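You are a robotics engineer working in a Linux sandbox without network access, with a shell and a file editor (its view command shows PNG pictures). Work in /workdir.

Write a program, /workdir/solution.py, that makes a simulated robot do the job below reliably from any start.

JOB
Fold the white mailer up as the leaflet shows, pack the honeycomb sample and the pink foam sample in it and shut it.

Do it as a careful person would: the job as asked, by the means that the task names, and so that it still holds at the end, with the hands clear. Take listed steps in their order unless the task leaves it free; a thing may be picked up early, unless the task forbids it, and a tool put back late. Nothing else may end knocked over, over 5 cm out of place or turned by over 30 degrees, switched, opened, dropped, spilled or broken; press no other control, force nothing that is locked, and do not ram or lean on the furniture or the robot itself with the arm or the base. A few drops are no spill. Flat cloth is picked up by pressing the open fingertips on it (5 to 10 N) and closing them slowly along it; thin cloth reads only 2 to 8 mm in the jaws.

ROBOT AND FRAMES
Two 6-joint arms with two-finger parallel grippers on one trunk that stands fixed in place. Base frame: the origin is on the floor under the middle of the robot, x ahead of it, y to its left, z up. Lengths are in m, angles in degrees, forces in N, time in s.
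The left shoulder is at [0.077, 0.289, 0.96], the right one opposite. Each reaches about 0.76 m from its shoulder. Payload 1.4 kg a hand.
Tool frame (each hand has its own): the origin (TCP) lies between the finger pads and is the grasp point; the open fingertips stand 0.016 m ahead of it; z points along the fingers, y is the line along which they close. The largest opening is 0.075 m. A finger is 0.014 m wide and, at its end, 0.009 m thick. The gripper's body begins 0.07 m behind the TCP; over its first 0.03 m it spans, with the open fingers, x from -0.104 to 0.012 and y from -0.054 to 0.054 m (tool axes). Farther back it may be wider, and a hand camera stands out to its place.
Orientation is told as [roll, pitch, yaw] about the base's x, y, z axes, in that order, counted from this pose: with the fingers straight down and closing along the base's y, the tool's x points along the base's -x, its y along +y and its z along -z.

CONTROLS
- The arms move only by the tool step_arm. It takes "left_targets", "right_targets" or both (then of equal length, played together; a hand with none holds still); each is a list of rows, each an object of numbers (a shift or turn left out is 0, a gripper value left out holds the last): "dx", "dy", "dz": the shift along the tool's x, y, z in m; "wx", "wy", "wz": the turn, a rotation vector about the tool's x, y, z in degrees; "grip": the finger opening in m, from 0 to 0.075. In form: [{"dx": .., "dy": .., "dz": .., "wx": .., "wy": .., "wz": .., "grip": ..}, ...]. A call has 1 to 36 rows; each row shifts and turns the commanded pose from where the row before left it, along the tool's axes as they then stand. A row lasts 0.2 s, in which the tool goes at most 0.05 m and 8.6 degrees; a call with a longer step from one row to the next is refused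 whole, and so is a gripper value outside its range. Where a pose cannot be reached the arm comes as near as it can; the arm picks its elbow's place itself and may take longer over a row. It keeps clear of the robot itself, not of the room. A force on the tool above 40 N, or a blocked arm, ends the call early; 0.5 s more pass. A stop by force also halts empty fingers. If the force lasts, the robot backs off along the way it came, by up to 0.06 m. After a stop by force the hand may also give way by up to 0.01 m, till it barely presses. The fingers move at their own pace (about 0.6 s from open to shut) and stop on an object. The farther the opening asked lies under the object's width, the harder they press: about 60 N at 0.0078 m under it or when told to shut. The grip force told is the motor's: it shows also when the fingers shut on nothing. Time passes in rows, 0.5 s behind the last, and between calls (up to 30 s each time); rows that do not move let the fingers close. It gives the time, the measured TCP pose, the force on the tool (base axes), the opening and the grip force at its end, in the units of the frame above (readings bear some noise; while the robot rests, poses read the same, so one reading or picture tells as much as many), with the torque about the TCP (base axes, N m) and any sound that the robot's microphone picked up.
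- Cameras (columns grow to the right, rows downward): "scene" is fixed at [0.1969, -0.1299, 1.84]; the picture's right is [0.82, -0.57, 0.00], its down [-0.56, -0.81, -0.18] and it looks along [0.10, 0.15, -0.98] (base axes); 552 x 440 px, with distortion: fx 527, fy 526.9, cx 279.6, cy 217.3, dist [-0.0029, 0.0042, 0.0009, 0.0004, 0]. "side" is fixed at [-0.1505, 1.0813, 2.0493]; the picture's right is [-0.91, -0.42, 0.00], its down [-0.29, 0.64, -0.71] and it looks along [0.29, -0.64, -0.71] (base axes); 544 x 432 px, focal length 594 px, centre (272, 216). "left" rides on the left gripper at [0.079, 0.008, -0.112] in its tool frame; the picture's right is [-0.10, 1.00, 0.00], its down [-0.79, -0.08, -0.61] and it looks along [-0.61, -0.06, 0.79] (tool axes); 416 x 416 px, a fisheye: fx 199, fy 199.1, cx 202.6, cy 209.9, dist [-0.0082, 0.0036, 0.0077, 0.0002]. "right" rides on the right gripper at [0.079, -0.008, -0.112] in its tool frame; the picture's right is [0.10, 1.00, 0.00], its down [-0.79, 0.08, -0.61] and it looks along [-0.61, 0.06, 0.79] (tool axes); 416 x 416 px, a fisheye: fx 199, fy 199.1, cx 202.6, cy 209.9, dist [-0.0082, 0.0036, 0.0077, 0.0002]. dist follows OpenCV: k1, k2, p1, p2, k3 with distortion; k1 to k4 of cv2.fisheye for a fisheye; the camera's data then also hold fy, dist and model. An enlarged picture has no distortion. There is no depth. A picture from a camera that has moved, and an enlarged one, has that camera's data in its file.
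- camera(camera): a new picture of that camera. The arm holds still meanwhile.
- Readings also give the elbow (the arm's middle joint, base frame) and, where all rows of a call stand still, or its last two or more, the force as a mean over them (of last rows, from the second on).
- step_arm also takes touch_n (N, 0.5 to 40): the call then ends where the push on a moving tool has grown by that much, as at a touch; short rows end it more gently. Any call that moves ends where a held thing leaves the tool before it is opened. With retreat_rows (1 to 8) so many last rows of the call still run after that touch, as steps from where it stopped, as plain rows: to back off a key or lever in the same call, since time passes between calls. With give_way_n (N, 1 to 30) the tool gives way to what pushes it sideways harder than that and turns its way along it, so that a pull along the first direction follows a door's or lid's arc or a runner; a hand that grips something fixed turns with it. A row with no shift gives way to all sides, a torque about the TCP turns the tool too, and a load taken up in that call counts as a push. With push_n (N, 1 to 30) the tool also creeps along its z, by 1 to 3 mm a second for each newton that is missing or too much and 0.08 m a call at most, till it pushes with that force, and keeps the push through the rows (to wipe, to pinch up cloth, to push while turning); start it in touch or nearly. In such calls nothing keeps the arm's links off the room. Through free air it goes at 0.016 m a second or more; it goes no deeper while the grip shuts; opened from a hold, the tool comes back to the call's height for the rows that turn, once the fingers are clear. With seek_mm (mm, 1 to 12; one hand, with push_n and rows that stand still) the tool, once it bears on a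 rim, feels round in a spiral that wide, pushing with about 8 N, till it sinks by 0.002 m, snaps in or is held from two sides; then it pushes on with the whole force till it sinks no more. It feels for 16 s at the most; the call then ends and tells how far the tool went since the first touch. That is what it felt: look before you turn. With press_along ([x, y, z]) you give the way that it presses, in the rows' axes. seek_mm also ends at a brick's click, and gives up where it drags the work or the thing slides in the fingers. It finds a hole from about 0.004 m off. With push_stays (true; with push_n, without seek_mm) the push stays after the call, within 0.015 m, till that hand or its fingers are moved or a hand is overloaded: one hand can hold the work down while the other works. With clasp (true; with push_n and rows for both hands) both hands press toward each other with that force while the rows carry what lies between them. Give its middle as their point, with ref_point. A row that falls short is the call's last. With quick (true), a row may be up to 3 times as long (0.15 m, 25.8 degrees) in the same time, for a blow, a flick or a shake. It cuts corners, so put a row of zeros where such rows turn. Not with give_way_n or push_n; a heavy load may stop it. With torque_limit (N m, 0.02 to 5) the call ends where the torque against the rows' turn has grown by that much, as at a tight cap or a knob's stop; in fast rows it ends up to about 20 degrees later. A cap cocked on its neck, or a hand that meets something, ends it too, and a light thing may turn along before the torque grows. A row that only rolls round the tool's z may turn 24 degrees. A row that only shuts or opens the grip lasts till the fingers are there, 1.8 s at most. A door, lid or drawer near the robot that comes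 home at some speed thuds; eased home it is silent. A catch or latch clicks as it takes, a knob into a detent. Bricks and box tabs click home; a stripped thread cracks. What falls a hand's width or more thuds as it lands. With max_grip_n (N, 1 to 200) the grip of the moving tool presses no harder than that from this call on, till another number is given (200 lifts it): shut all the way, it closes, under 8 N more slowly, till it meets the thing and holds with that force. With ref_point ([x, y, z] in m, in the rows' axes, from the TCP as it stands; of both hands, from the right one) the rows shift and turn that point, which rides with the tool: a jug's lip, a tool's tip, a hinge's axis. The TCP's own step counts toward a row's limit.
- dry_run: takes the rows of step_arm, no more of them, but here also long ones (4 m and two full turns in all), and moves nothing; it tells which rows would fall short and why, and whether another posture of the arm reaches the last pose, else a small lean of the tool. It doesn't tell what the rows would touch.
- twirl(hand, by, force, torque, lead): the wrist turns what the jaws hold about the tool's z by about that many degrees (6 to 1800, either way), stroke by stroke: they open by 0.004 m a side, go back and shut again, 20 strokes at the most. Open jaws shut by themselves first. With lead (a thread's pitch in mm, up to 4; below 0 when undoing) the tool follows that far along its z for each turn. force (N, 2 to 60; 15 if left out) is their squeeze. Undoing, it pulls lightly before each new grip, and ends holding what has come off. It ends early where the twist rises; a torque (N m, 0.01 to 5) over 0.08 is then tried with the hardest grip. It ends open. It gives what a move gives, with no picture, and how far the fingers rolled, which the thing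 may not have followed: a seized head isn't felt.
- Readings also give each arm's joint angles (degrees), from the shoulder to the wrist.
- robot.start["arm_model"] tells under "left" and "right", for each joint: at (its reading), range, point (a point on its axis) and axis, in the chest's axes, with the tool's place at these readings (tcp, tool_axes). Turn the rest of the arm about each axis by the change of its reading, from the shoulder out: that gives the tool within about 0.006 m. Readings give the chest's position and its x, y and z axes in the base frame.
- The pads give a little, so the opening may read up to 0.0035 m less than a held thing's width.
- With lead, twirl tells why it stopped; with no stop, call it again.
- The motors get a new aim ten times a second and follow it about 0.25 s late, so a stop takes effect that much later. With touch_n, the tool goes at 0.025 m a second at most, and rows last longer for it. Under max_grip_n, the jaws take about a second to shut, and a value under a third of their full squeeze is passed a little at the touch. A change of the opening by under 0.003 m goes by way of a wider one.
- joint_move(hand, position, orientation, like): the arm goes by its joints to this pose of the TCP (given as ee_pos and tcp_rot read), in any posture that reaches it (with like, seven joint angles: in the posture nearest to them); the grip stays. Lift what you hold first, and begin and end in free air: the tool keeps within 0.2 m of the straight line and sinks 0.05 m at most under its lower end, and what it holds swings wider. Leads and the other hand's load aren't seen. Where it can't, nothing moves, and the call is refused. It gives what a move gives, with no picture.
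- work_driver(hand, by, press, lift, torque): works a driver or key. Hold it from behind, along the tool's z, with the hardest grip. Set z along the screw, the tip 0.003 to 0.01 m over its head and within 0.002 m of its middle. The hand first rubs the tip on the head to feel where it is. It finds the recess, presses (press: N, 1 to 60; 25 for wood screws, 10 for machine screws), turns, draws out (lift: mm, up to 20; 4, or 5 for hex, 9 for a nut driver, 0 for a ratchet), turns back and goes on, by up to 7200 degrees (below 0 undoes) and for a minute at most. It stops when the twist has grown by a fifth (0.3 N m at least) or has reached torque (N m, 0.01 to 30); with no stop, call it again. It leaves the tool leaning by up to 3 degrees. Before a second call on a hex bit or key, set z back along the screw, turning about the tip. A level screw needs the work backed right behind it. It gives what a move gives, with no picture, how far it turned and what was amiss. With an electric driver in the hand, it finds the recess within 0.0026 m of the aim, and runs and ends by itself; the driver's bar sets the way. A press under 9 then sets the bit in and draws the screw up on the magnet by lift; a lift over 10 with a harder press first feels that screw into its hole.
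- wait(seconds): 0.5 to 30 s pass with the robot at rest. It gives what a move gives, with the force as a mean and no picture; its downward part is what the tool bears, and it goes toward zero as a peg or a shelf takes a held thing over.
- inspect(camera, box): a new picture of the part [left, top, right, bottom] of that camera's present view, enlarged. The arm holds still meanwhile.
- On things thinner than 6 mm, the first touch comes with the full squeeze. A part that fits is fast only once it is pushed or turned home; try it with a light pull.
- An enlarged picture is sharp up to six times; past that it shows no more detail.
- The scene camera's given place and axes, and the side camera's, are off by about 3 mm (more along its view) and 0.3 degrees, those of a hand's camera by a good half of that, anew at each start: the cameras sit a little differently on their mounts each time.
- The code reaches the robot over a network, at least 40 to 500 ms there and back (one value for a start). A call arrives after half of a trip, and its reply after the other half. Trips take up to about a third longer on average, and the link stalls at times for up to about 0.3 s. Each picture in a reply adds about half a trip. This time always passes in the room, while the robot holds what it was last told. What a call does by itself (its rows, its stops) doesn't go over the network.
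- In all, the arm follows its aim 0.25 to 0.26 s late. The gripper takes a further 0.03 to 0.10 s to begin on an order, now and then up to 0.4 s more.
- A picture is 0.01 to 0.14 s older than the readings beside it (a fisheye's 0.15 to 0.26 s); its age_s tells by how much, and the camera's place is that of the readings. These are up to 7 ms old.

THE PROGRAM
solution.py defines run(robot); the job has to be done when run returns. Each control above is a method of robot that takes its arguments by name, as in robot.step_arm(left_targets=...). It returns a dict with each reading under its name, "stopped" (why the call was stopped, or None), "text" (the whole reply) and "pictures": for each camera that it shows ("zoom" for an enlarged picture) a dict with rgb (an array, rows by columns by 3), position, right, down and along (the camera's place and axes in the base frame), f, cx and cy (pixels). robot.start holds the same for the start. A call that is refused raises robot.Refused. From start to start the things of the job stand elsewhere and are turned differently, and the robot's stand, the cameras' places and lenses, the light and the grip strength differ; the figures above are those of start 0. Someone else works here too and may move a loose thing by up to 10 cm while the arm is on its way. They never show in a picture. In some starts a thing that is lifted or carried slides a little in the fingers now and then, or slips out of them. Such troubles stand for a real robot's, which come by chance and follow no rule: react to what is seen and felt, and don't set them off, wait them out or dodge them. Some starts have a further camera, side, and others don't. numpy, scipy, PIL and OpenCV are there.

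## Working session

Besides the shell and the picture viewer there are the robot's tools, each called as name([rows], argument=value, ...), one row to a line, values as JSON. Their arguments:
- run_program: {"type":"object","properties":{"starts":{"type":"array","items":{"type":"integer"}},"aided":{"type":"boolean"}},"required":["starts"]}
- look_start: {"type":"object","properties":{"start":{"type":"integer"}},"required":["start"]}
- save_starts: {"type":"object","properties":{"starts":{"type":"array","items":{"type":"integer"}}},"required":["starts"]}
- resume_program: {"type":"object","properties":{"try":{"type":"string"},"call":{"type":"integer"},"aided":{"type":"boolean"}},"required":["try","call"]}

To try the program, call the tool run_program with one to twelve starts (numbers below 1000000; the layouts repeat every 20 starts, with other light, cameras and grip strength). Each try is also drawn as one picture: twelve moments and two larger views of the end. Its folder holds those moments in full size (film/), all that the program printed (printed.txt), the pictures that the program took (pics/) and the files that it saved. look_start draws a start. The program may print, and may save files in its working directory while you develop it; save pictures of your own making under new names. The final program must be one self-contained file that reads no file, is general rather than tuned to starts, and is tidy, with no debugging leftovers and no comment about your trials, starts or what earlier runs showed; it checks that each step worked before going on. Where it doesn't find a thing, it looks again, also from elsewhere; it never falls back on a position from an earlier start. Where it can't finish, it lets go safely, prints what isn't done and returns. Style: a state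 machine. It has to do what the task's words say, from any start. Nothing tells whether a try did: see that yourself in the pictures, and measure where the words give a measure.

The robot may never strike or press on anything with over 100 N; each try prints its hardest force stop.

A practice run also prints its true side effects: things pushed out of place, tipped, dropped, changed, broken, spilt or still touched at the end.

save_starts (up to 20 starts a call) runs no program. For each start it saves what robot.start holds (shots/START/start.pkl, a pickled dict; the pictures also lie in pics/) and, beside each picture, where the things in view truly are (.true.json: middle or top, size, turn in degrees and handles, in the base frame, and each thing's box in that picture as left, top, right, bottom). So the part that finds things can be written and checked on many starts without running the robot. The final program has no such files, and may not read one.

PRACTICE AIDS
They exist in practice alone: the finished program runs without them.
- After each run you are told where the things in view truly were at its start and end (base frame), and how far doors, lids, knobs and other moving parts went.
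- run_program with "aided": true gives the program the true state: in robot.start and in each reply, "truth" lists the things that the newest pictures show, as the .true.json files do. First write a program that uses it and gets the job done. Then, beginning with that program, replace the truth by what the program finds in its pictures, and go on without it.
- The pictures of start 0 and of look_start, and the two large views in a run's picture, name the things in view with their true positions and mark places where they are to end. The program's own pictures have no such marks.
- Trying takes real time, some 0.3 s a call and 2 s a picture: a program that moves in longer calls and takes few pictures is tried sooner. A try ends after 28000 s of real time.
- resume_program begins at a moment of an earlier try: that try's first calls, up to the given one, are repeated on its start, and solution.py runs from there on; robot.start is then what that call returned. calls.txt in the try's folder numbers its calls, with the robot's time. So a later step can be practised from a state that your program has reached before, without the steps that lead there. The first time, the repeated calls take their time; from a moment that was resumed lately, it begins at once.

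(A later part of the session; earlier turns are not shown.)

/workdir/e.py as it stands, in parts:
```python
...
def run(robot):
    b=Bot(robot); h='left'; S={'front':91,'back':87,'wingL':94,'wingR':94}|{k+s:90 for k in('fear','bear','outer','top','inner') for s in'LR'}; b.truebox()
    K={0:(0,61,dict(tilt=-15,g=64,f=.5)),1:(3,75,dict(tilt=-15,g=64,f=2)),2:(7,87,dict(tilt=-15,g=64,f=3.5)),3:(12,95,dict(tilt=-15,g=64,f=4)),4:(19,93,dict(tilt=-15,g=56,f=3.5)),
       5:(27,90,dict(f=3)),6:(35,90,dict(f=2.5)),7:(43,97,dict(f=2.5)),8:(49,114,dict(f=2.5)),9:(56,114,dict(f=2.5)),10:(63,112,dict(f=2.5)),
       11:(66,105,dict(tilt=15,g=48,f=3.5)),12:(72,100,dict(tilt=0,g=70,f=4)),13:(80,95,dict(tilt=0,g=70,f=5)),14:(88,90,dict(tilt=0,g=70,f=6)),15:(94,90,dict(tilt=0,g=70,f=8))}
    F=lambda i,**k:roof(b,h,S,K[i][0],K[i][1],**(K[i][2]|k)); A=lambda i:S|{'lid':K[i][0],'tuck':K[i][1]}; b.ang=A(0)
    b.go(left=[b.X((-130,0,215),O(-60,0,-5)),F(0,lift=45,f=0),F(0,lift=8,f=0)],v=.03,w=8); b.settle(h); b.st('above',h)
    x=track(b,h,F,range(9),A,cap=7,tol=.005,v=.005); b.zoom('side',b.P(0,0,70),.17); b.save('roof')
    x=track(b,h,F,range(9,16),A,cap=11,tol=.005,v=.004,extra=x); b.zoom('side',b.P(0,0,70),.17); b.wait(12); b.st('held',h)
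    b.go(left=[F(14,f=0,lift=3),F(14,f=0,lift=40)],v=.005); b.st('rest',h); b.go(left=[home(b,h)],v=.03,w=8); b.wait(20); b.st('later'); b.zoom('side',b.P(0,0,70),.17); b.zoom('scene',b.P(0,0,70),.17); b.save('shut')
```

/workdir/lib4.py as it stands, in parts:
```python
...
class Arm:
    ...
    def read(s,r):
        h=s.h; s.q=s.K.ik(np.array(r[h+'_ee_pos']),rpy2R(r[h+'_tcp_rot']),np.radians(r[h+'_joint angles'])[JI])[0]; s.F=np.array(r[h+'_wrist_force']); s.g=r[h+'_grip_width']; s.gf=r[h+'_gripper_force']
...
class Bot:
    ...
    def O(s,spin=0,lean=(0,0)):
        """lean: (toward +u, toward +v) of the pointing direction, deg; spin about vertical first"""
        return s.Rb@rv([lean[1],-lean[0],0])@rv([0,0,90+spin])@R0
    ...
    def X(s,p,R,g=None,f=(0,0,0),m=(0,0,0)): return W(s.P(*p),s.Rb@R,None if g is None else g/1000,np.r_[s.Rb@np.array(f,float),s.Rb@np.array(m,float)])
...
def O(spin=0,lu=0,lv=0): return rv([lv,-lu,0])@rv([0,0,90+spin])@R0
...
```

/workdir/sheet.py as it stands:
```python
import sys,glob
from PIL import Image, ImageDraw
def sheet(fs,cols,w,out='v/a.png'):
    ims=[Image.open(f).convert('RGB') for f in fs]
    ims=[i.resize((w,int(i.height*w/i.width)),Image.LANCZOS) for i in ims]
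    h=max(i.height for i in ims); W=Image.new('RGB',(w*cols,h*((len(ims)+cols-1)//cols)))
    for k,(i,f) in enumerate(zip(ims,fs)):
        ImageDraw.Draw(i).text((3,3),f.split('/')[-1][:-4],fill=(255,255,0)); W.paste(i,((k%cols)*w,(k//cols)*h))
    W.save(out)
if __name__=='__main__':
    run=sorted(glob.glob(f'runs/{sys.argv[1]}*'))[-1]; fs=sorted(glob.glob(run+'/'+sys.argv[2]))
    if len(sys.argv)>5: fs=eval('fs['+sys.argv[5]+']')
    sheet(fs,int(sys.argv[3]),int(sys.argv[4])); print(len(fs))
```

```bash
cd /workdir; cat e_stage1.py; echo ------; cat e_ears.py; echo ------; cat e_sides.py; echo ------; cat e_flaps.py
```

```text
def back1(b):
    B=b.B; hold=B(30,5,6,70,(-30,28),0); b.ang={}; press(b,'right',hold,(-2,3,-14))
    A=lambda th:{'back':th,'lid':I(th,[0,16,100],[0,11,10]),'wingL':I(th,[0,12],[0,3])}
    edge=lambda th:on('wingL',A(th),-107,197.6,-.5)
    R=lambda th:b.O(0,(0,I(th,[0,30,70],[0,5,0])))
    d=lambda th:b.Rb@unit([-30,51,0]-edge(th))
    c=engage(b,'left',b.P(*edge(0)+[-1,7,-1]),R(0),d(0)); off=c-b.P(*edge(0))
    def at(th,n=6): return W(b.P(*edge(th))+off,R(th),0,d(th)*n+b.Rb@frame('lid',A(th))[0][:,2]*I(th,[0,14,100],[0,2.3,2.])*n/6)
    steps(b,'left',at,[0,3,6,9,12,15,18,22,26,30,35,40,45,50,55,60,65,70,75,80,85,90],A,11,v=.02); b.zoom('side',b.P(0,0,30),.25)
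    b.ang=[A(t) for t in(80,70,60,50,45)]; b.go(left=[at(t,I(t,[45,80],[0,5])) for t in(80,70,60,50,45)]); b.ang={'back':45}
    b.go(left=[W(at(45)[0]+b.Rb@[0,.012,.015],R(45)),B(-125,80,180)]); b.st('rest','left')
    unpress(b,'right',hold,B(150,-20,110,45,(-30,10)),B(260,-20,200,0,(-20,0))); b.st('free')
def seesaw(b,th):
    B=b.B; T=[th+20,th,th-10,th-20,th-30,5]; b.ang={}
    b.go(left=[B(*on('bearL',{'back':t},-125,92,5)) for t in T],v=.01); b.st('tipped','left'); b.go(left=[B(-125,92,170),B(-100,0,210)]); b.st('free'); b.zoom('side',b.P(0,0,30),.25)
def frontpinch(b,al,u=40,R=O(-90,20),psi0=-25,rho=34,top=140,rest=84):
    h='left'; e=np.array([0,-1.,0]); ax=np.cross(e,UP)
    def at(al,th,psi,g,back=0,side=0,P=0,M=0):
        o=np.array([u,51.5,1.4])+rv(ax*al)@e*103; T=rv(ax*psi); c=o+rv(ax*th)@e*rho+T@(UP*back+e*side); f=-P*UP
        return b.X(c,T@R,g,f,np.cross((o-c)/1000,f)+M*ax)
    b.ang={}; b.go(left=[at(al,al,psi0,60,75,5)],v=.03,w=8); b.go(left=[at(al,al,psi0,60,0,5)],v=.01); b.st('around',h); t=90+psi0
    b.go(left=[at(al-2,(al+t)/2,psi0,20,0,2),at(al-6,t,psi0,0,P=2)],v=.004,hold=3); b.st('pinched',h)
    for k in(.25,.5,.75,1):
        th=t+(90-t)*k; b.go(left=[at((al-6)*(1-k),th,th-90,0,P=3,M=.25)],v=.01 if k<.7 else .003); b.st(k,h)
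    S={'back':al}; steps(b,h,lambda t:at(0,t,t-90,0,P=4,M=.25),list(range(95,top+1,5)),lambda t:S|{'front':t},3); b.zoom('side',b.P(0,0,30),.25); b.wait(30); b.st('held',h)
    T=list(range(top,rest,-5)); b.ang=[S|{'front':t} for t in T]; b.go(left=[at(0,t,t-90,0,P=2) for t in T]); b.ang=S|{'front':rest}
    b.go(left=[at(0,rest,rest-90,30)],hold=2); b.go(left=[at(0,rest,rest-90,30,60)]); b.st('rest',h); b.truebox()
def run(robot):
    b=Bot(robot); th=TA(b,'back',42) if 0 else 40; frontpinch(b,th); b.go(left=[b.B(-100,-20,200,-45,(10,0))]); b.save('front')
def back2(b,th0):
    B=b.B; S={'front':82}; b.ang={}; hold=B(146,5,6,0,(-35,0),0); press(b,'right',hold,high=.06); th0=TA(b,'back',th0)
    A=lambda th:S|{'back':th,'lid':I(th,[th0,95,140],[0,12,12]),'tuck':I(th,[th0,95],[0,4])}
    def at(th,gap=0):
        p=on('tuck',A(th),45,I(th,[70,105],[264.5,245]),-1.4)+[0,I(th,[30,70,100,140],[3,7,7,3])+gap,I(th,[70,90,110,140],[-16,-6,0,1])]
        n=frame('tuck',A(th))[0][:,2]; return B(*p,0,(0,I(th,[50,90],[20,0])),0,n*I(th,[th0,95],[0,1.6]))
    w=at(th0,15); b.ang=S|{'back':th0}; b.go(left=[B(-20,170,230,0,(0,10),0),(w[0]+[0,0,.045],)+w[1:],w],v=.03,w=8)
    steps(b,'left',at,[th0]+list(range(int(th0)+5,136,5))+[138],A,5)
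    b.zoom('side',b.P(0,0,30),.25); b.wait(30); b.st('held','left')
    T=range(130,69,-10); b.ang=[A(t) if t>82 else S|{'back':82} for t in T]; b.go(left=[at(t,(130-t)/3)[:3]+(np.zeros(6),) for t in T]); b.ang=S|{'back':82}
    b.go(left=[B(20,135,215,0,(0,20)),B(-190,125,190,0,(10,15)),B(-220,-10,150,0,(20,0))],v=.04); unpress(b,'right',hold,B(190,-20,130,0,(-30,0))); b.st('rest'); b.truebox()
def run(robot):
    b=Bot(robot); back2(b,35); b.zoom('side',b.P(0,0,30),.25); b.save('walls')
------
def ear(b,h,name,S,spin=60,lu=30,lv=20,hold=25):
    s=SIDE[h]; sv=1 if name[0]=='b' else -1; R=O(-s*spin,-s*lu,lv); wall='back' if sv>0 else 'front'
    A=lambda t:S|{name:t,wall:I(t,[0,15,60,100,140],[S[wall],92,90,84,80]) if sv>0 else 90}
    def at(t,gap=0,F=1):
        n=frame(name,A(t))[0][:,2]; p=on(name,A(t),s*(95+34),sv*(51.5+14))-n*(9+gap); p[2]=14
        return b.X(p,R if sv>0 else O(-s*spin,-s*lu,I(t,[0,60,130],[lv,lv,3])),0,n*[1,1,0]*F*I(t,[0,12],[0,1.8]))
    w=at(0,10); b.ang=S; b.go(**{h:[b.X((s*190,sv*72,50),R,0),b.X((s*160,sv*72,16),R),w]},v=.03,w=8)
    steps(b,h,at,list(range(0,141,10)),A,5,v=.01); b.wait(hold); b.st('held',h)
    T=range(130,69,-10); b.ang=[A(max(t,82)) for t in T]; b.go(**{h:[at(t,(140-t)/10,0) for t in T]}); S[name]=82; b.ang=S
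    b.go(**{h:[b.X((s*150,sv*25,30),R)]}); b.st('rest',h)
def ears(b,h,S,goal=None):
    s=SIDE[h]; k=h[0].upper(); o=OTHER[h]; S['front']=90; b.ang=S; grab(b,o,8,goal)
    ear(b,h,'bear'+k,S); ear(b,h,'fear'+k,S); b.zoom('side',b.P(0,0,30),.25)
    b.go(**{h:[home(b,h)]},v=.03,w=8); letgo(b,o); b.st('free'); b.truebox()
def run(robot):
    b=Bot(robot); S={'front':82,'back':81}; ears(b,'left',S,(.38,.19,-85)); ears(b,'right',S); b.save('ears')
------
def liftflap(b,h,S,v=-22):
    s=SIDE[h]; k=h[0].upper(); b.ang=S
    A=lambda th:S|{'outer'+k:th,'top'+k:I(th,[0,14],[0,6]),'inner'+k:I(th,[0,14],[0,6])}
    edge=lambda th:on('inner'+k,A(th),s*222,v,-.5); R=lambda th:b.Rb@O(0,0,I(th,[10,70],[0,22])); d=lambda th:b.Rb@unit([s*98.4,v,0]-edge(th))
    c=engage(b,h,b.P(*edge(0)+[s*7,0,-1]),R(0),d(0),n=4,see=False); off=c-b.P(*edge(0))
    def at(th,n=3): return W(b.P(*edge(th))+off,R(th),0,d(th)*n+b.Rb@frame('inner'+k,A(th))[0][:,2]*I(th,[0,14],[0,1.3])*n/3)
    steps(b,h,at,[0,3,6,9,12,15,20,25,30,35,40,45,50,55,60,65,70,75,80,85],A,5,v=.02)
    T=(75,65,55,45,35); b.ang=[A(max(t,40)) for t in T]; b.go(**{h:[at(t,I(t,[45,80],[0,2])) for t in T]}); b.ang=S|{'outer'+k:40}
    b.go(**{h:[W(at(35)[0]+b.Rb@[s*.03,0,.005],R(70))]}); b.st('rest',h)
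def roll(b,h,S,v=-10,r=20,g=42):
    s=SIDE[h]; k=h[0].upper(); M=np.array([-s,1,1.])
    Rt=lambda tau:rv([0,s*tau,0])@O(0,0,28)
    def at(be):
        tau=I(be,[0,60,120],[40,30,0]); n=np.array([-cosd(be),0,sind(be)]); t=min(90,be*.85)
        c=np.array([-98.4+6.8*sind(t),v,60.2+6.8*cosd(t)])+r*np.array([sind(be),0,cosd(be)])+n*I(be,[0,50],[6,1.4])
        f=-unit(n+[0,0,I(be,[0,60,120],[0,.3,1])])*I(be,[0,20,100],[2,4,4.5])
        return b.X((c-g/2*np.array([cosd(tau),0,sind(tau)]))*M,Rt(tau),g,f*M)
    b.ang=[S|{'outer'+k:t} for t in(40,40,60,75,88)]; b.go(**{h:[b.X((s*235,v,45),Rt(35),0),b.X((s*195,v,50),Rt(35)),b.X((s*160,v,70),Rt(40)),b.X((s*130,v,88),Rt(45)),b.X((s*114,v,92),Rt(45))]}); b.st('up',h)
    A=lambda be:S|{'outer'+k:90,'top'+k:min(90,be*.85),'inner'+k:be-min(90,be*.85)}
    steps(b,h,at,list(range(0,121,10)),A,3,v=.005); b.wait(8); b.save('mid'+k); latch(b,h,S)
def latch(b,h,S,v=-10):
    s=SIDE[h]; k=h[0].upper(); S.update({'outer'+k:90,'top'+k:90,'inner'+k:90}); b.ang=S
    X=lambda z,g=None,f=0,u=95:b.X((s*u,v-I(z,[20,48],[2,0]),z),O(0,0,28),g,(0,.3*f,-f))
    b.go(**{h:[X(z,34,2,91) for z in(40,24)]},v=.004); b.st('down',h)
    for g in(8.3,9.2,7.3):
        n=b.clicks; b.go(**{h:[X(24,g,0)]},hold=5); b.st('shut',h)
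        for z,f in((22,5),(20,9),(18,12),(15,14)):
            b.go(**{h:[X(z,None,f)]},v=.002); b.st(f,h)
            if b.clicks>n: break
        b.go(**{h:[X(19,None,3)]}); b.go(**{h:[X(20,22)]},hold=3); b.st('open',h)
        if b.clicks>n: break
        b.go(**{h:[X(24)]})
    b.go(**{h:[X(24,40)]})
def sidegrip(b,h,g,back=0,f=0):
    R=O(0,0,28); return b.X(np.array([SIDE[h]*95,-8,30])-R[:,2]*back,R,g,(0,0,-f))
def lidgrip(b,h,th,g,back=0,f=0):
    s=SIDE[h]; R=rv([th-90,0,0])@O(s*90,-s*58,0); return b.X(on('lid',{'back':th},s*70,155)-R[:,2]*back,R,g,(0,0,-f))
def lidhold(b,h,S,th,to=90):
    G=lambda *a,**k:b.go(**{h:[lidgrip(b,h,*x) for x in a]},**k); b.ang=S
    G((th,55,110),v=.03,w=8); G((th,55,0),v=.015); G((th,10),(th,0),hold=3); b.st('nipped',h); S['back']=to; G((th,0,0,3),(to,0,0,4),v=.005); G((to,0,0,9)); b.st('held',h)
def run(robot):
    b=Bot(robot); b.clicks=0; S={'front':83,'back':72,'fearL':90,'fearR':85,'bearL':81,'bearR':83}; b.ang=S; b.truebox()
    S['back']=88; latch(b,'left',S)
    b.go(right=[lidgrip(b,'right',88,0),lidgrip(b,'right',88,50)],hold=3); b.go(right=[lidgrip(b,'right',86,50,110),home(b,'right')],v=.03,w=8); b.truebox(); b.st('free'); b.save('left')
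    b.go(left=[sidegrip(b,'left',40),sidegrip(b,'left',0)],hold=4); b.go(left=[sidegrip(b,'left',0,0,8)]); b.truebox(); b.st('held','left')
    liftflap(b,'right',S); b.truebox(); roll(b,'right',S)
    b.go(left=[sidegrip(b,'left',0),sidegrip(b,'left',40)],hold=3); b.go(**{h:[sidegrip(b,h,40,70),home(b,h)] for h in HANDS}); b.truebox(); b.st('free'); b.zoom('side',b.P(0,0,60),.2); b.save('sides')
------
LEAN={"left":47,'right':58}
def lidR(h): s=SIDE[h]; return O(s*90,-s*LEAN[h],0)
def lidgrip(b,h,th,g,back=0,f=0):
    s=SIDE[h]; R=rv([th-90,0,0])@lidR(h); return b.X(on('lid',{'back':th},s*68,155)-R[:,2]*back,R,g,(0,0,-f))
def sidegrip(b,h,g,back=0,f=0):
    R=O(0,0,28); return b.X(np.array([SIDE[h]*95,-8,30])-R[:,2]*back,R,g,(0,0,-f))
def tuckwrench(b,S,top=115,ga=72):
    h='right'; A=lambda t:S|{'tuck':t}
    def at(t,g=None,back=0,M=0):
        R=rv([S['back']-90+t,0,0])@O(90,-I(t,[0,60],[ga,86]),0)@rv([0,0,139]); return b.X(on('tuck',A(t),64,209.9+I(t,[0,110],[29,32]))-R[:,2]*back+R[:,0]*2.5,R,g,(0,M*10,0),(M,0,0))
    b.ang=S; b.go(right=[at(0,48,50)],v=.03,w=8); b.go(right=[at(0,48)],v=.015); b.go(right=[at(0,22)],hold=3); b.st('pinched',h)
    steps(b,h,lambda t:at(t,M=I(t,[0,15,40,110],[0,.22,.14,.2])),list(range(5,top+1,5)),A,3,w=4); b.zoom('side',b.P(0,0,90),.2); b.wait(10); b.st('held',h); rest=round(.65*(top-12))
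    T=range(top,rest,-6); b.ang=[A(t) for t in T]; b.go(right=[at(t) for t in T]); S['tuck']=rest; b.ang=S
    b.go(right=[at(rest,40)],hold=3); b.go(right=[at(rest,40,45)]); b.truebox(); b.st('rest',h)
WR={'left':O(90,55,0),'right':O(90,-78,0)}
def wingpose(b,h,S,x,D,g,f=(0,0),yaw=0):
    s=SIDE[h]; T=rv([S['back']-90,0,0]); R=T@rv([0,0,-s*yaw])@WR[h]; y=R[:,1]*np.sign(R[1,1])
    return b.X(on('lid',S,s*(87.2+x),163,D)+y*(g/2+4.5),R,g,T@[s*f[0],-f[1],0])
def wingclamp(b,h,S):
    k='wing'+h[0].upper(); A=lambda t:S|{k:t}; b.ang=S; P=lambda *a:wingpose(b,h,S,*a); g=64; up=ride(b,OTHER[h])
    b.go(**{h:[P(85,0,g),P(85,-35,g,(0,0),4),P(35,-35,g,(0,0),4)]},v=.03,w=8); b.settle(h); b.st('behind',h)
    path={0:(35,-10,g,(0,.5),4),14:(35,2,g,(0,2),4),30:(35,13,g,(0,2.5),4),48:(32,23,g,(-.5,2.2),4),65:(24,31,g,(-1,1.2),3),85:(12,35,g,(-1.5,.5),2),100:(0,35,g,(-2,0)),115:(-12,32,g,(-2,-.7)),125:(-18,28,42,(-2,-.5)),145:(-28,24,36,(-1.5,0))}
    track(b,h,lambda t:P(*path[t]),list(path),A,up,v=.005); S[k]=165; b.ang=S
    b.go(**{h:[P(-28,13,14,(-1,0))]},v=.003); b.wait(10); b.st('held',h); b.ang=[A(t) for t in(140,110,90,90)]
    b.go(**{h:[P(-26,28,32),P(-6,28,32),P(14,28,32),P(40,28,32)]},v=.004); S[k]=90; b.ang=S; b.st('out',h)
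    b.go(**{h:[P(70,28,32),home(b,h)]},v=.03,w=8); b.truebox(); b.st('rest')
def wallgrip(b,h,up=0,g=0,f=0,dv=0,th=90):
    u,R=(55,O(90,-30,0)) if h=='right' else (-50,O(-90,28,0)); R=rv([90-th,0,0])@R
    return b.X(on('front',{'front':th},u,-82)+[0,dv/2,0]-R[:,2]*up,R,g,(0,0,-f))
def run(robot):
    b=Bot(robot); S={'front':90,'back':87,'tuck':59}|{k+s:90 for k in('fear','bear','outer','top','inner') for s in'LR'}; b.ang=S; b.truebox()
    b.go(left=[b.X(np.array([-50,-55,32]),rv([5,0,0])@O(-90,15),40)],hold=3); grab(b,'left',9); b.go(right=[b.X((170,15,170),WR['right'])]); wingclamp(b,'right',S)
    letgo(b,'left'); b.truebox(); b.save('wingR'); grab(b,'right',9)
    wingclamp(b,'left',S); letgo(b,'right'); b.truebox(); b.st('free')
    b.zoom('side',b.P(0,0,90),.2); b.save('flaps')
```

```bash
cd /workdir; cat geo.py; ls runs/057*/ runs/057*/pics
```

```text
import numpy as np, pickle
from scipy.spatial import cKDTree
def boxpts(x0,x1,y0,y1,z0,z1,s=8):
    g=[np.linspace(a,b,max(2,int((b-a)/s)+1)) for a,b in((x0,x1),(y0,y1),(z0,z1))]
    P=np.stack(np.meshgrid(*g),-1).reshape(-1,3); return P[((P==[x0,y0,z0])|(P==[x1,y1,z1])).any(1)]
def handpts(g):
    """mm, origin at fingertip, tool axes -> dict of parts"""
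    F=[]
    for z in np.arange(0,-87,-4.3):
        t=-z/86; x0=-7-53*t**1.25; x1=7+5*t; th=9+13*t
        for x in np.linspace(x0,x1,int((x1-x0)/5)+2): F+=[(x,g/2,z),(x,g/2+th,z),(x,g/2+th/2,z)]
    F=np.array(F); w=max(46,g/2+17)
    a=np.linspace(0,2*np.pi,16,endpoint=False)
    cyl=np.array([(-45+32*np.cos(t),32*np.sin(t),z) for t in a for z in range(-116,-190,-12)])
    F=np.vstack([F,F*[1,-1,1]])
    return {'f':F[F[:,2]>-12],'shank':F[F[:,2]<-12],'body':np.vstack([boxpts(-104 if g>30 else -96,12,-w,w,-116,-86),cyl]),'cam':np.vstack([np.array([79,0,-128])+22*sph(),boxpts(0,66,-6,6,-134,-122)])}
def sph(n=40):
    i=np.arange(n)+.5; z=1-2*i/n; a=i*2.39996; return np.c_[np.sqrt(1-z*z)*np.cos(a),np.sqrt(1-z*z)*np.sin(a),z]
S=sph()
def armpts(K,q,g):
    p,R,J,pts=K.fk(q,True); tip=p+R@[0,0,.016]; d={k:v/1000@R.T+tip for k,v in handpts(g*1000).items()}
    ax4=J[3:,3]; ax5=J[3:,4]
    cs=[(pts[3]+ax4*t,.035) for t in(-.02,.02)]+[(pts[4]-ax5*t,.035) for t in(0,.04)]+[((pts[3]+pts[4])/2,.035)]
    d['wrist']=np.vstack([c+r*S for c,r in cs]); d['fore']=np.vstack([pts[2]+(pts[3]-pts[2])*t+.04*S for t in np.linspace(0,.9,8)])
    return d
def polydist(P,poly):
    A=np.array(poly,float); B=np.roll(A,-1,0); E=B-A; D=P[:,None,:2]-A
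    t=np.clip((D*E).sum(-1)/(E*E).sum(-1),0,1); d=np.linalg.norm(D-t[...,None]*E,axis=-1).min(1)
    c=E[:,0]*D[...,1]-E[:,1]*D[...,0]; d[(c>=-20).all(1)|(c<=20).all(1)]=0
    return np.hypot(d,P[:,2])-1.4
def clear(G,parts,c,Rb,ang):
    out={}
    for k,P in parts.items():
        out[k,'table']=(P[:,2].min()-.74)*1000
        out[k,'slab']=np.maximum(P[:,0]-.169,P[:,2]-.845).min()*1000
        if k=='fore': continue
        Q=(P-c)@Rb*1000
        for n,(_,_,_,poly) in G['PANELS'].items():
            R,t=G['frame'](n,ang); L=(Q-t)@R; m=np.abs(L[:,2])<40
            if m.any(): out[k,n]=polydist(L[m],poly).min()
    return out
def between(A,B):
    best=(9,None,None)
    for kb,Pb in B.items():
        T=cKDTree(Pb)
        for ka,Pa in A.items(): best=min(best,(T.query(Pa,distance_upper_bound=.3)[0].min(),ka,kb))
    return round(best[0]*1000),best[1],best[2]
runs/057_start19/:
calls.txt
film
film.png
flaps.ck
log.txt
pics
printed.txt
solution.py
wingR.ck

runs/057_start19/pics:
405_zoom.json
405_zoom.png
```

View /workdir/runs/057_start19/pics/405_zoom.png

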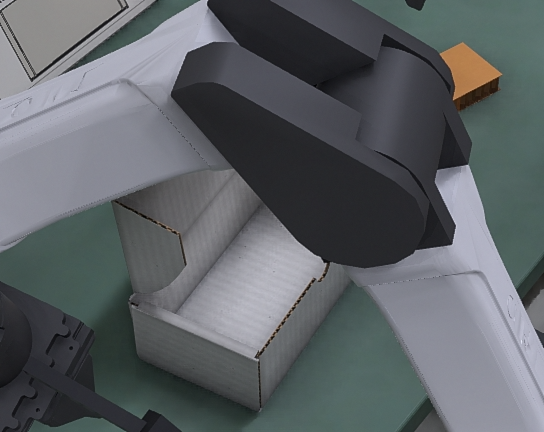

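```bash
cd /workdir; cat k1.py; cat k6.py; tail -5 runs/057*/log.txt | cut -c1-300
```

```text
import geo,pickle,sys,numpy as np,itertools
STATE=None
exec(open('lib4.py').read().replace("TXT=open('log.txt','w')","TXT=sys.stdout"))
st=pickle.load(open('shots/19/start.pkl','rb')); KK={h:Kin(st,h) for h in HANDS}
def ok(h,box,p,R,q=None,g=.03):
    c=np.array([box[0],box[1],.74]); Rb=rv([0,0,box[2]]); K=KK[h]; R=Rb@R; P=c+Rb@np.array(p)/1000-R@TIP
    for q0 in([q] if q is not None else [np.radians([(0 if h=='left' else 40),35,95,45,90,a]) for a in(0,80,-80)]):
        q,e=K.ik(P,R,q0,30)
        if e<1e-4:
            d=np.degrees(q); m=min(np.degrees(np.minimum(q-K.lim[:,0],K.lim[:,1]-q))[3:].min(),d[2]-25,172-d[2])
            pts=geo.armpts(K,q,g); s=min(np.maximum(Q[:,0]-.169,Q[:,2]-.845).min() for Q in pts.values())
            if m>5 and s>0.005: return q
    return None
def rng(h,box,o,e,R):
    o=np.array(o,float); e=np.array(e,float); ax=np.cross(e,UP); out=[]
    for sg in(-1,1):
        q=None; last=None
        for psi in range(0,71,5):
            T=rv(ax*psi*sg); p=o+T@UP*30 if 0 else o+rv(ax*(psi*sg+90))@e*30
            q=ok(h,box,p,T@R,q)
            if q is None: break
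            last=psi*sg
        out.append(last)
    return out
if __name__=='__main__':
  for box in[(.32,.17,-90),(.38,.17,-90),(.32,.17,-75),(.38,.17,-75),(.32,.17,-60),(.38,.17,-60),(.38,.1,-75),(.32,.1,-90)]:
    for h,u in(('left',50),('left',0),('right',60)):
        print(box,h,u,[(sp,lu,rng(h,box,(u,-51.5,0),(0,-1,0),O(sp,lu))) for sp in((-90,90) if h=='left' else (90,)) for lu in((0,20) if h=='left' else (0,-20))])
from k1 import *
def marg(h,box,poses):
    q=None; m=99
    for p,R in poses:
        c=np.array([box[0],box[1],.74]); Rb=rv([0,0,box[2]]); K=KK[h]
        if q is None: q=np.radians([(0 if h=='left' else 40),35,95,20,50,0])
        q,e=K.ik(c+Rb@np.array(p)/1000-Rb@R@TIP,Rb@R,q,40); d=np.degrees(q)
        if e>1e-4: return -9
        m=min(m,np.degrees(np.minimum(q-K.lim[:,0],K.lim[:,1]-q))[3:].min(),d[2]-25,172-d[2],min(np.maximum(Q[:,0]-.169,Q[:,2]-.845).min() for Q in geo.armpts(K,q,.04).values())*1000)
    return round(m)
for x in(.36,.39,.42):
 for y in(.0,.05,.1,.15):
  out=[]
  for yaw in(-90,-80):
    box=(x,y,yaw)
    tp=[[(on('tuck',{'back':88,'tuck':t},64,236),rv([t-2,0,0])@O(90,-ga,0)) for t in range(0,110,12)] for ga in(90,)]
    out.append([marg('right',box,t) for t in tp]+[marg(h,box,[((SIDE[h]*u,v,116),O(SIDE[h]*90,-SIDE[h]*ln,0)) for u,v in((57,50),(95,35),(125,85),(160,85))]) for h in HANDS for ln in(45,58)])
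  print(x,y,out)
340 held l[-57.2  53.9 112. ] r[ 0 -1  0] F[-0.2  0.3  0.4] Fr3 g14.5/1 front=91 back=89 outerL=90 fearL=90 outerR=90 bearL=89 fearR=90 topL=80 bearR=89 topR=77 innerL=99 innerR=102 wingL=161 tuck=61 wingR=95 | box [0.9 2.3] -0.6 
341 out l[-127.3   49.9  113.1] r[0 0 0] F[-0.3 -0.4  0.4] Fr4 g32.9/0 front=91 back=89 outerL=90 fearL=90 outerR=90 bearL=89 fearR=90 topL=80 bearR=89 topR=77 innerL=99 innerR=102 wingL=94 tuck=61 wingR=95 | box [0.9 0.6] -0.3 
342 rest front=91 back=84 outerL=90 fearL=90 outerR=90 bearL=89 fearR=90 topL=80 bearR=89 topR=77 innerL=99 innerR=102 wingL=94 tuck=61 wingR=95 | box [0. 0.] 0.0 
345 free front=91 back=84 outerL=90 fearL=90 outerR=90 bearL=89 fearR=90 topL=80 bearR=89 topR=77 innerL=99 innerR=102 wingL=94 tuck=61 wingR=95 | box [0. 0.] 0.0 
CKPT flaps 346
```

```bash
cd /workdir; python - <<'E'
s=open('e.py').read()
s=s.replace("K={0:(0,61,dict(tilt=-15,g=64,f=.5)),1:(3,75,dict(tilt=-15,g=64,f=2)),2:(7,87,dict(tilt=-15,g=64,f=3.5)),3:(12,95,dict(tilt=-15,g=64,f=4)),4:(19,93,dict(tilt=-15,g=56,f=3.5)),",
"K={0:(0,61,dict(tilt=15,g=56,f=.5)),1:(3,75,dict(tilt=12,g=56,f=2)),2:(7,87,dict(tilt=8,g=56,f=3.5)),3:(12,95,dict(tilt=4,g=56,f=4)),4:(19,93,dict(tilt=0,g=56,f=3.5)),")
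s=s.replace("b.X((-130,0,215),O(-60,0,-5)),F(0,lift=45,f=0)","b.X((-150,0,205),O(-60,10,15)),F(0,lift=32,f=0)")
open('e.py','w').write(s)
E
ALL=1 ./dd 057 flaps 40
```

```text
resume runs/057_start19 call 346
```

```bash
cd /workdir; ALL=1 python dry.py 057 flaps | cut -c1-250
```

```text
14 {'l': '69..107 54..68 84..99 -53..-45'}  
384 {'l': '76..76 61..61 99..99 -53..-53'}  
384 {'l': '76..76 62..62 98..98 -52..-52'}  
384 {'l': '75..75 64..64 95..95 -52..-52'}  
384 {'l': '74..74 67..67 93..93 -53..-53'}  
384 {'l': '73..73 69..69 90..90 -53..-53'}  
384 {'l': '57..57 87..87 81..81 -56..-56'}  
384 {'l': '74..74 73..73 85..85 -53..-53'}  
384 {'l': '93..93 55..55 92..92 -48..-48'}  
384 {'l': '110..110 35..35 103..103 -44..-44'}  
384 {'l': '118..118 25..25 109..109 -43..-43'}  
384 {'l': '125..125 16..16 114..114 -42..-42'}  
384 {'l': '113..113 34..34 101..101 -43..-43'}  
384 {'l': '101..101 50..50 90..90 -46..-46'}  
384 {'l': '103..103 48..48 90..90 -45..-45'}  
384 {'l': '104..104 46..46 90..90 -45..-45'}  
384 {'l': '105..105 44..44 90..90 -45..-45'}  
17 {'l': '100..104 46..54 90..90 -45..-45'}  
17 {'l': '102..102 57..57 65..65 -16..-16'}  
```

```bash
cd /workdir; sed -i 's/5:(27,90,dict(f=3))/5:(27,90,dict(tilt=0,g=50,f=3))/' e.py; ./dd 057 flaps
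```

```text
resume runs/057_start19 call 346
```

resume_program(try="057_start19", call=346, aided=true)

```text
start 19: the program ran to its end; ended at 939 s after 38 calls; force stops 0; side effects: none; picture: runs/058_start19/film.png
truly, at the start (base frame, m): white mailer middle [0.319, 0.122, 0.741], turned -91.0 degrees; honeycomb sample middle [0.42, -0.144, 0.749], turned 72.0 degrees; white mailer inside top [0.323, 0.122, 0.743], turned -91.0 degrees; pink foam sample middle [0.605, -0.082, 0.748], turned 38.0 degrees; white mailer front wall middle [0.238, 0.123, 0.741], turned to -0.0 degrees (shut 90.0, open 0.0); white mailer back wall middle [0.4, 0.121, 0.741], turned to -0.0 degrees (shut 90.0, open 0.0); white mailer left outer wall middle [0.32, 0.25, 0.741], turned to -0.0 degrees (shut 90.0, open 0.0); white mailer left front ear middle [0.241, 0.24, 0.741], turned to -0.0 degrees (shut 90.0, open 0.0); white mailer right outer wall middle [0.318, -0.006, 0.741], turned to -0.0 degrees (shut 90.0, open 0.0); white mailer left back ear middle [0.4, 0.238, 0.741], turned to 0.0 degrees (shut 90.0, open 0.0); white mailer right front ear middle [0.238, 0.005, 0.741], turned to -0.0 degrees (shut 90.0, open 0.0); white mailer left wall top middle [0.321, 0.283, 0.741], turned to -0.0 degrees (shut 90.0, open 0.0); white mailer right back ear middle [0.397, 0.004, 0.741], turned to 0.0 degrees (shut 90.0, open 0.0); white mailer right wall top middle [0.317, -0.039, 0.741], turned to -0.0 degrees (shut 90.0, open 0.0); white mailer lid middle [0.48, 0.12, 0.741], turned to -0.0 degrees (shut 90.0, open 0.0); white mailer left inner wall middle [0.321, 0.315, 0.741], turned to -0.0 degrees (shut 90.0, open 0.0)
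truly, at the end (base frame, m): white mailer middle [0.39, 0.164, 0.741], turned -89.0 degrees; honeycomb sample middle [0.42, -0.144, 0.749], turned 72.0 degrees; white mailer inside top [0.394, 0.164, 0.743], turned -89.0 degrees; pink foam sample middle [0.605, -0.082, 0.748], turned 38.0 degrees; white mailer left wall top middle [0.389, 0.259, 0.801], turned to 80.4 degrees (shut 90.0, open 0.0); white mailer left lid wing middle [0.386, 0.249, 0.812], turned to 95.3 degrees (shut 90.0, open 0.0); white mailer left outer wall middle [0.389, 0.262, 0.771], turned to 89.6 degrees (shut 90.0, open 0.0); white mailer left front ear middle [0.36, 0.259, 0.769], turned to 89.5 degrees (shut 90.0, open 0.0); white mailer left inner wall middle [0.389, 0.255, 0.773], turned to 98.8 degrees (shut 90.0, open 0.0); white mailer right wall top middle [0.391, 0.069, 0.801], turned to 77.0 degrees (shut 90.0, open 0.0); white mailer right lid wing middle [0.388, 0.077, 0.812], turned to 89.2 degrees (shut 90.0, open 0.0); white mailer right outer wall middle [0.391, 0.065, 0.771], turned to 89.7 degrees (shut 90.0, open 0.0); white mailer right back ear middle [0.419, 0.069, 0.769], turned to 89.5 degrees (shut 90.0, open 0.0); white mailer tuck flap middle [0.334, 0.163, 0.851], turned to 51.4 degrees (shut 90.0, open 0.0); white mailer right inner wall middle [0.391, 0.072, 0.773], turned to 102.1 degrees (shut 90.0, open 0.0); white mailer lid middle [0.399, 0.164, 0.83], turned to 53.1 degrees (shut 90.0, open 0.0)
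truly, parts that move: white mailer front wall turns from 90 (shut) to 0 (open) degrees: -0 at the start, -0 to 91.3 on the way, 91.3 at the end; white mailer back wall turns from 90 (shut) to 0 (open) degrees: -0 at the start, -0 to 91.3 on the way, 91.3 at the end; white mailer left outer wall turns from 90 (shut) to 0 (open) degrees: -0 at the start, -0 to 89.6 on the way, 89.6 at the end; white mailer left front ear turns from 90 (shut) to 0 (open) degrees: -0 at the start, -0 to 89.5 on the way, 89.5 at the end; white mailer right outer wall turns from 90 (shut) to 0 (open) degrees: -0 at the start, -0 to 89.7 on the way, 89.7 at the end; white mailer left back ear turns from 90 (shut) to 0 (open) degrees: 0 at the start, 0 to 89.6 on the way, 89.5 at the end; white mailer right front ear turns from 90 (shut) to 0 (open) degrees: -0 at the start, -0 to 89.5 on the way, 89.5 at the end; white mailer left wall top turns from 90 (shut) to 0 (open) degrees: -0 at the start, -0 to 80.4 on the way, 80.4 at the end
```

```bash
cd /workdir; ./lg 'fear|bear|outer|top|inner'; python sheet.py 058 'pics/*zoom.png' 2 520
```

```text
351 above l[-0.1 67.1 194.2] F[0. 0.1 0.3] Fr4 g56.3/0 front=91 back=83 wingL=96 tuck=70 wingR=89 | box [0. 1.7] -0.2 2
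352 0 l[-1.6 64.7 185.6] F[-0.2 -0. 0.2] Fr3 g56.3/0 front=91 back=83 wingL=96 tuck=80 wingR=89 | box [-1.9 3.1] -0.4 2
353 1 l[-1. 53.2 173.9] F[-0.1 -0.1 0.4] Fr4 g56.3/0 front=91 back=83 lid=2 wingL=96 tuck=87 wingR=89 | box [-1.9 1.7] -0.3 
354 2 l[-1. 45.9 160.5] F[-0.2 -0.2 1.2] Fr5 g56.3/0 front=91 back=84 lid=5 wingL=96 tuck=96 wingR=89 | box [-2. 1.7] -0.3 
355 2 l[-1.1 45.9 160.5] F[-0.4 -0.6 0.9] Fr5 g56.3/0 front=91 back=84 lid=5 wingL=96 tuck=96 wingR=89 | box [-2. 1.7] -0.3 
356 2 l[-1. 46.3 161.6] F[-0.4 -0.8 0.7] Fr4 g56.3/0 front=91 back=84 lid=5 wingL=96 tuck=95 wingR=89 | box [-2. 1.7] -0.3 
357 3 l[-0.6 43.3 155.3] F[-0.5 -0.4 1.9] Fr5 g56.3/0 front=91 back=85 lid=6 wingL=96 tuck=99 wingR=89 | box [-2. 1.7] -0.3 
358 4 l[-0.3 31.3 149.1] F[-0.4 -0.4 2.1] Fr4 g56.3/0 front=91 back=89 lid=7 wingL=96 tuck=99 wingR=89 | box [-1.9 1.6] -0.3 
359 5 l[1.3 17.5 139.4] F[-0.4 -0.4 1.1] Fr6 g50.7/0 front=91 back=91 lid=10 wingL=96 tuck=106 wingR=89 | box [-2. 1.7] -0.3 
360 6 l[-0.2 9.4 136.6] F[-0.5 1.3 6. ] Fr6 g44.7/3 front=91 back=91 lid=15 wingL=96 tuck=100 wingR=89 | box [-1.4 1.7] -0.2 
361 6 l[0.4 4.2 134.3] F[-0.4 1.5 6.9] Fr5 g44.7/3 front=91 back=91 lid=18 wingL=96 tuck=97 wingR=89 | box [-1.2 1.6] -0.3 
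362 6 l[1.6 -4.4 128.1] F[-0.1 0.9 6.6] Fr4 g44.9/1 front=91 back=91 lid=24 wingL=96 tuck=97 wingR=89 | box [-1. -2.7] -0.0 
363 7 l[-1.5 -25.7 107.7] F[0. -0.6 2.6] Fr3 g40.0/3 front=91 back=91 lid=48 wingL=96 tuck=92 wingR=89 | box [-2.1 -5.3] 0.2 
364 7 l[-1.9 -23.3 108. ] F[-0. -1.1 1.1] Fr2 g40.1/2 front=91 back=91 lid=48 wingL=96 tuck=92 wingR=89 | box [-2.2 -3.3] 0.3 
365 7 l[-2.7 -17.7 109.4] F[-0.3 -1.1 0.6] Fr2 g33.3/4 front=91 back=91 lid=48 wingL=96 tuck=98 wingR=89 | box [-2.5 1.8] 0.2 
366 7 l[-2.5 -17.2 109.8] F[-0.4 -1.4 -0.1] Fr1 g42.1/1 front=91 back=91 lid=47 wingL=96 tuck=88 wingR=89 | box [-2.4 3.7] 0.2 
367 8 l[1.6 -9.3 108. ] F[-0.3 -1.1 1.9] Fr3 g35.3/0 front=91 back=91 lid=52 wingL=96 tuck=83 wingR=89 | box [0.3 23.3] -0.0 
CKPT roof 368
369 9 l[1.7 -15. 99.1] F[-0.3 -1.4 2.4] Fr4 g35.2/0 front=91 back=91 lid=58 wingL=96 tuck=80 wingR=89 | box [0.3 23.2] -0.0 
370 10 l[1.5 -20.7 89.8] F[-0.2 -1.1 1.8] Fr3 g35.3/1 front=91 back=91 lid=64 wingL=96 tuck=76 wingR=89 | box [0.4 23.2] 0.0 
371 11 l[4.2 -21.6 90. ] F[-0. 1.2 1.1] Fr3 g48.3/1 front=91 back=91 lid=63 wingL=96 tuck=62 wingR=89 | box [2.4 25.3] 0.6 1
372 11 l[4.4 -24.5 88.2] F[0.2 1.4 1. ] Fr3 g48.3/0 front=91 back=91 lid=65 wingL=96 tuck=62 wingR=89 | box [2.3 24.7] 0.6 2
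373 11 l[0.9 -29.2 86.6] F[0. 1.5 0.3] Fr3 g48.3/1 front=91 back=91 lid=66 wingL=96 tuck=62 wingR=89 | box [-1.2 18.7] 2.2 
374 12 l[-0.6 -46. 87.5] F[0. 1.1 1.3] Fr3 g70.7/0 front=91 back=91 lid=70 wingL=96 tuck=62 wingR=89 | box [-1.6 16.6] 2.5 4
375 13 l[-0.7 -52.8 75.2] F[0.2 0.8 1.4] Fr4 g70.7/1 front=91 back=91 lid=79 wingL=96 tuck=62 wingR=89 | box [-4.6 9.6] 2.3 
376 14 l[-0.5 -54.1 66.4] F[0.2 0.6 2.8] Fr6 g70.7/0 front=91 back=91 lid=85 wingL=96 tuck=59 wingR=89 | box [-4.6 9.4] 2.2 
377 15 l[-0.2 -54. 63.8] F[0.3 0.1 7.3] Fr10 g70.6/0 front=91 back=91 lid=86 wingL=96 tuck=50 wingR=89 | box [-4.5 9.4] 2.3 
379 held l[-0.3 -54. 63.3] F[0.3 0.2 7.2] Fr11 g70.6/0 front=91 back=91 lid=86 wingL=96 tuck=46 wingR=89 | box [-4.5 9.8] 2.3 
380 rest l[0.8 -53.2 106.5] F[0.3 -0.2 -0.4] Fr3 g70.6/0 front=91 back=91 lid=56 wingL=96 tuck=50 wingR=89 | box [-0.5 0.4] 1.5 
382 later front=91 back=91 lid=56 wingL=95 tuck=51 wingR=89 | box [-33.9 -11. ] -6.6 
CKPT shut 384
5
```

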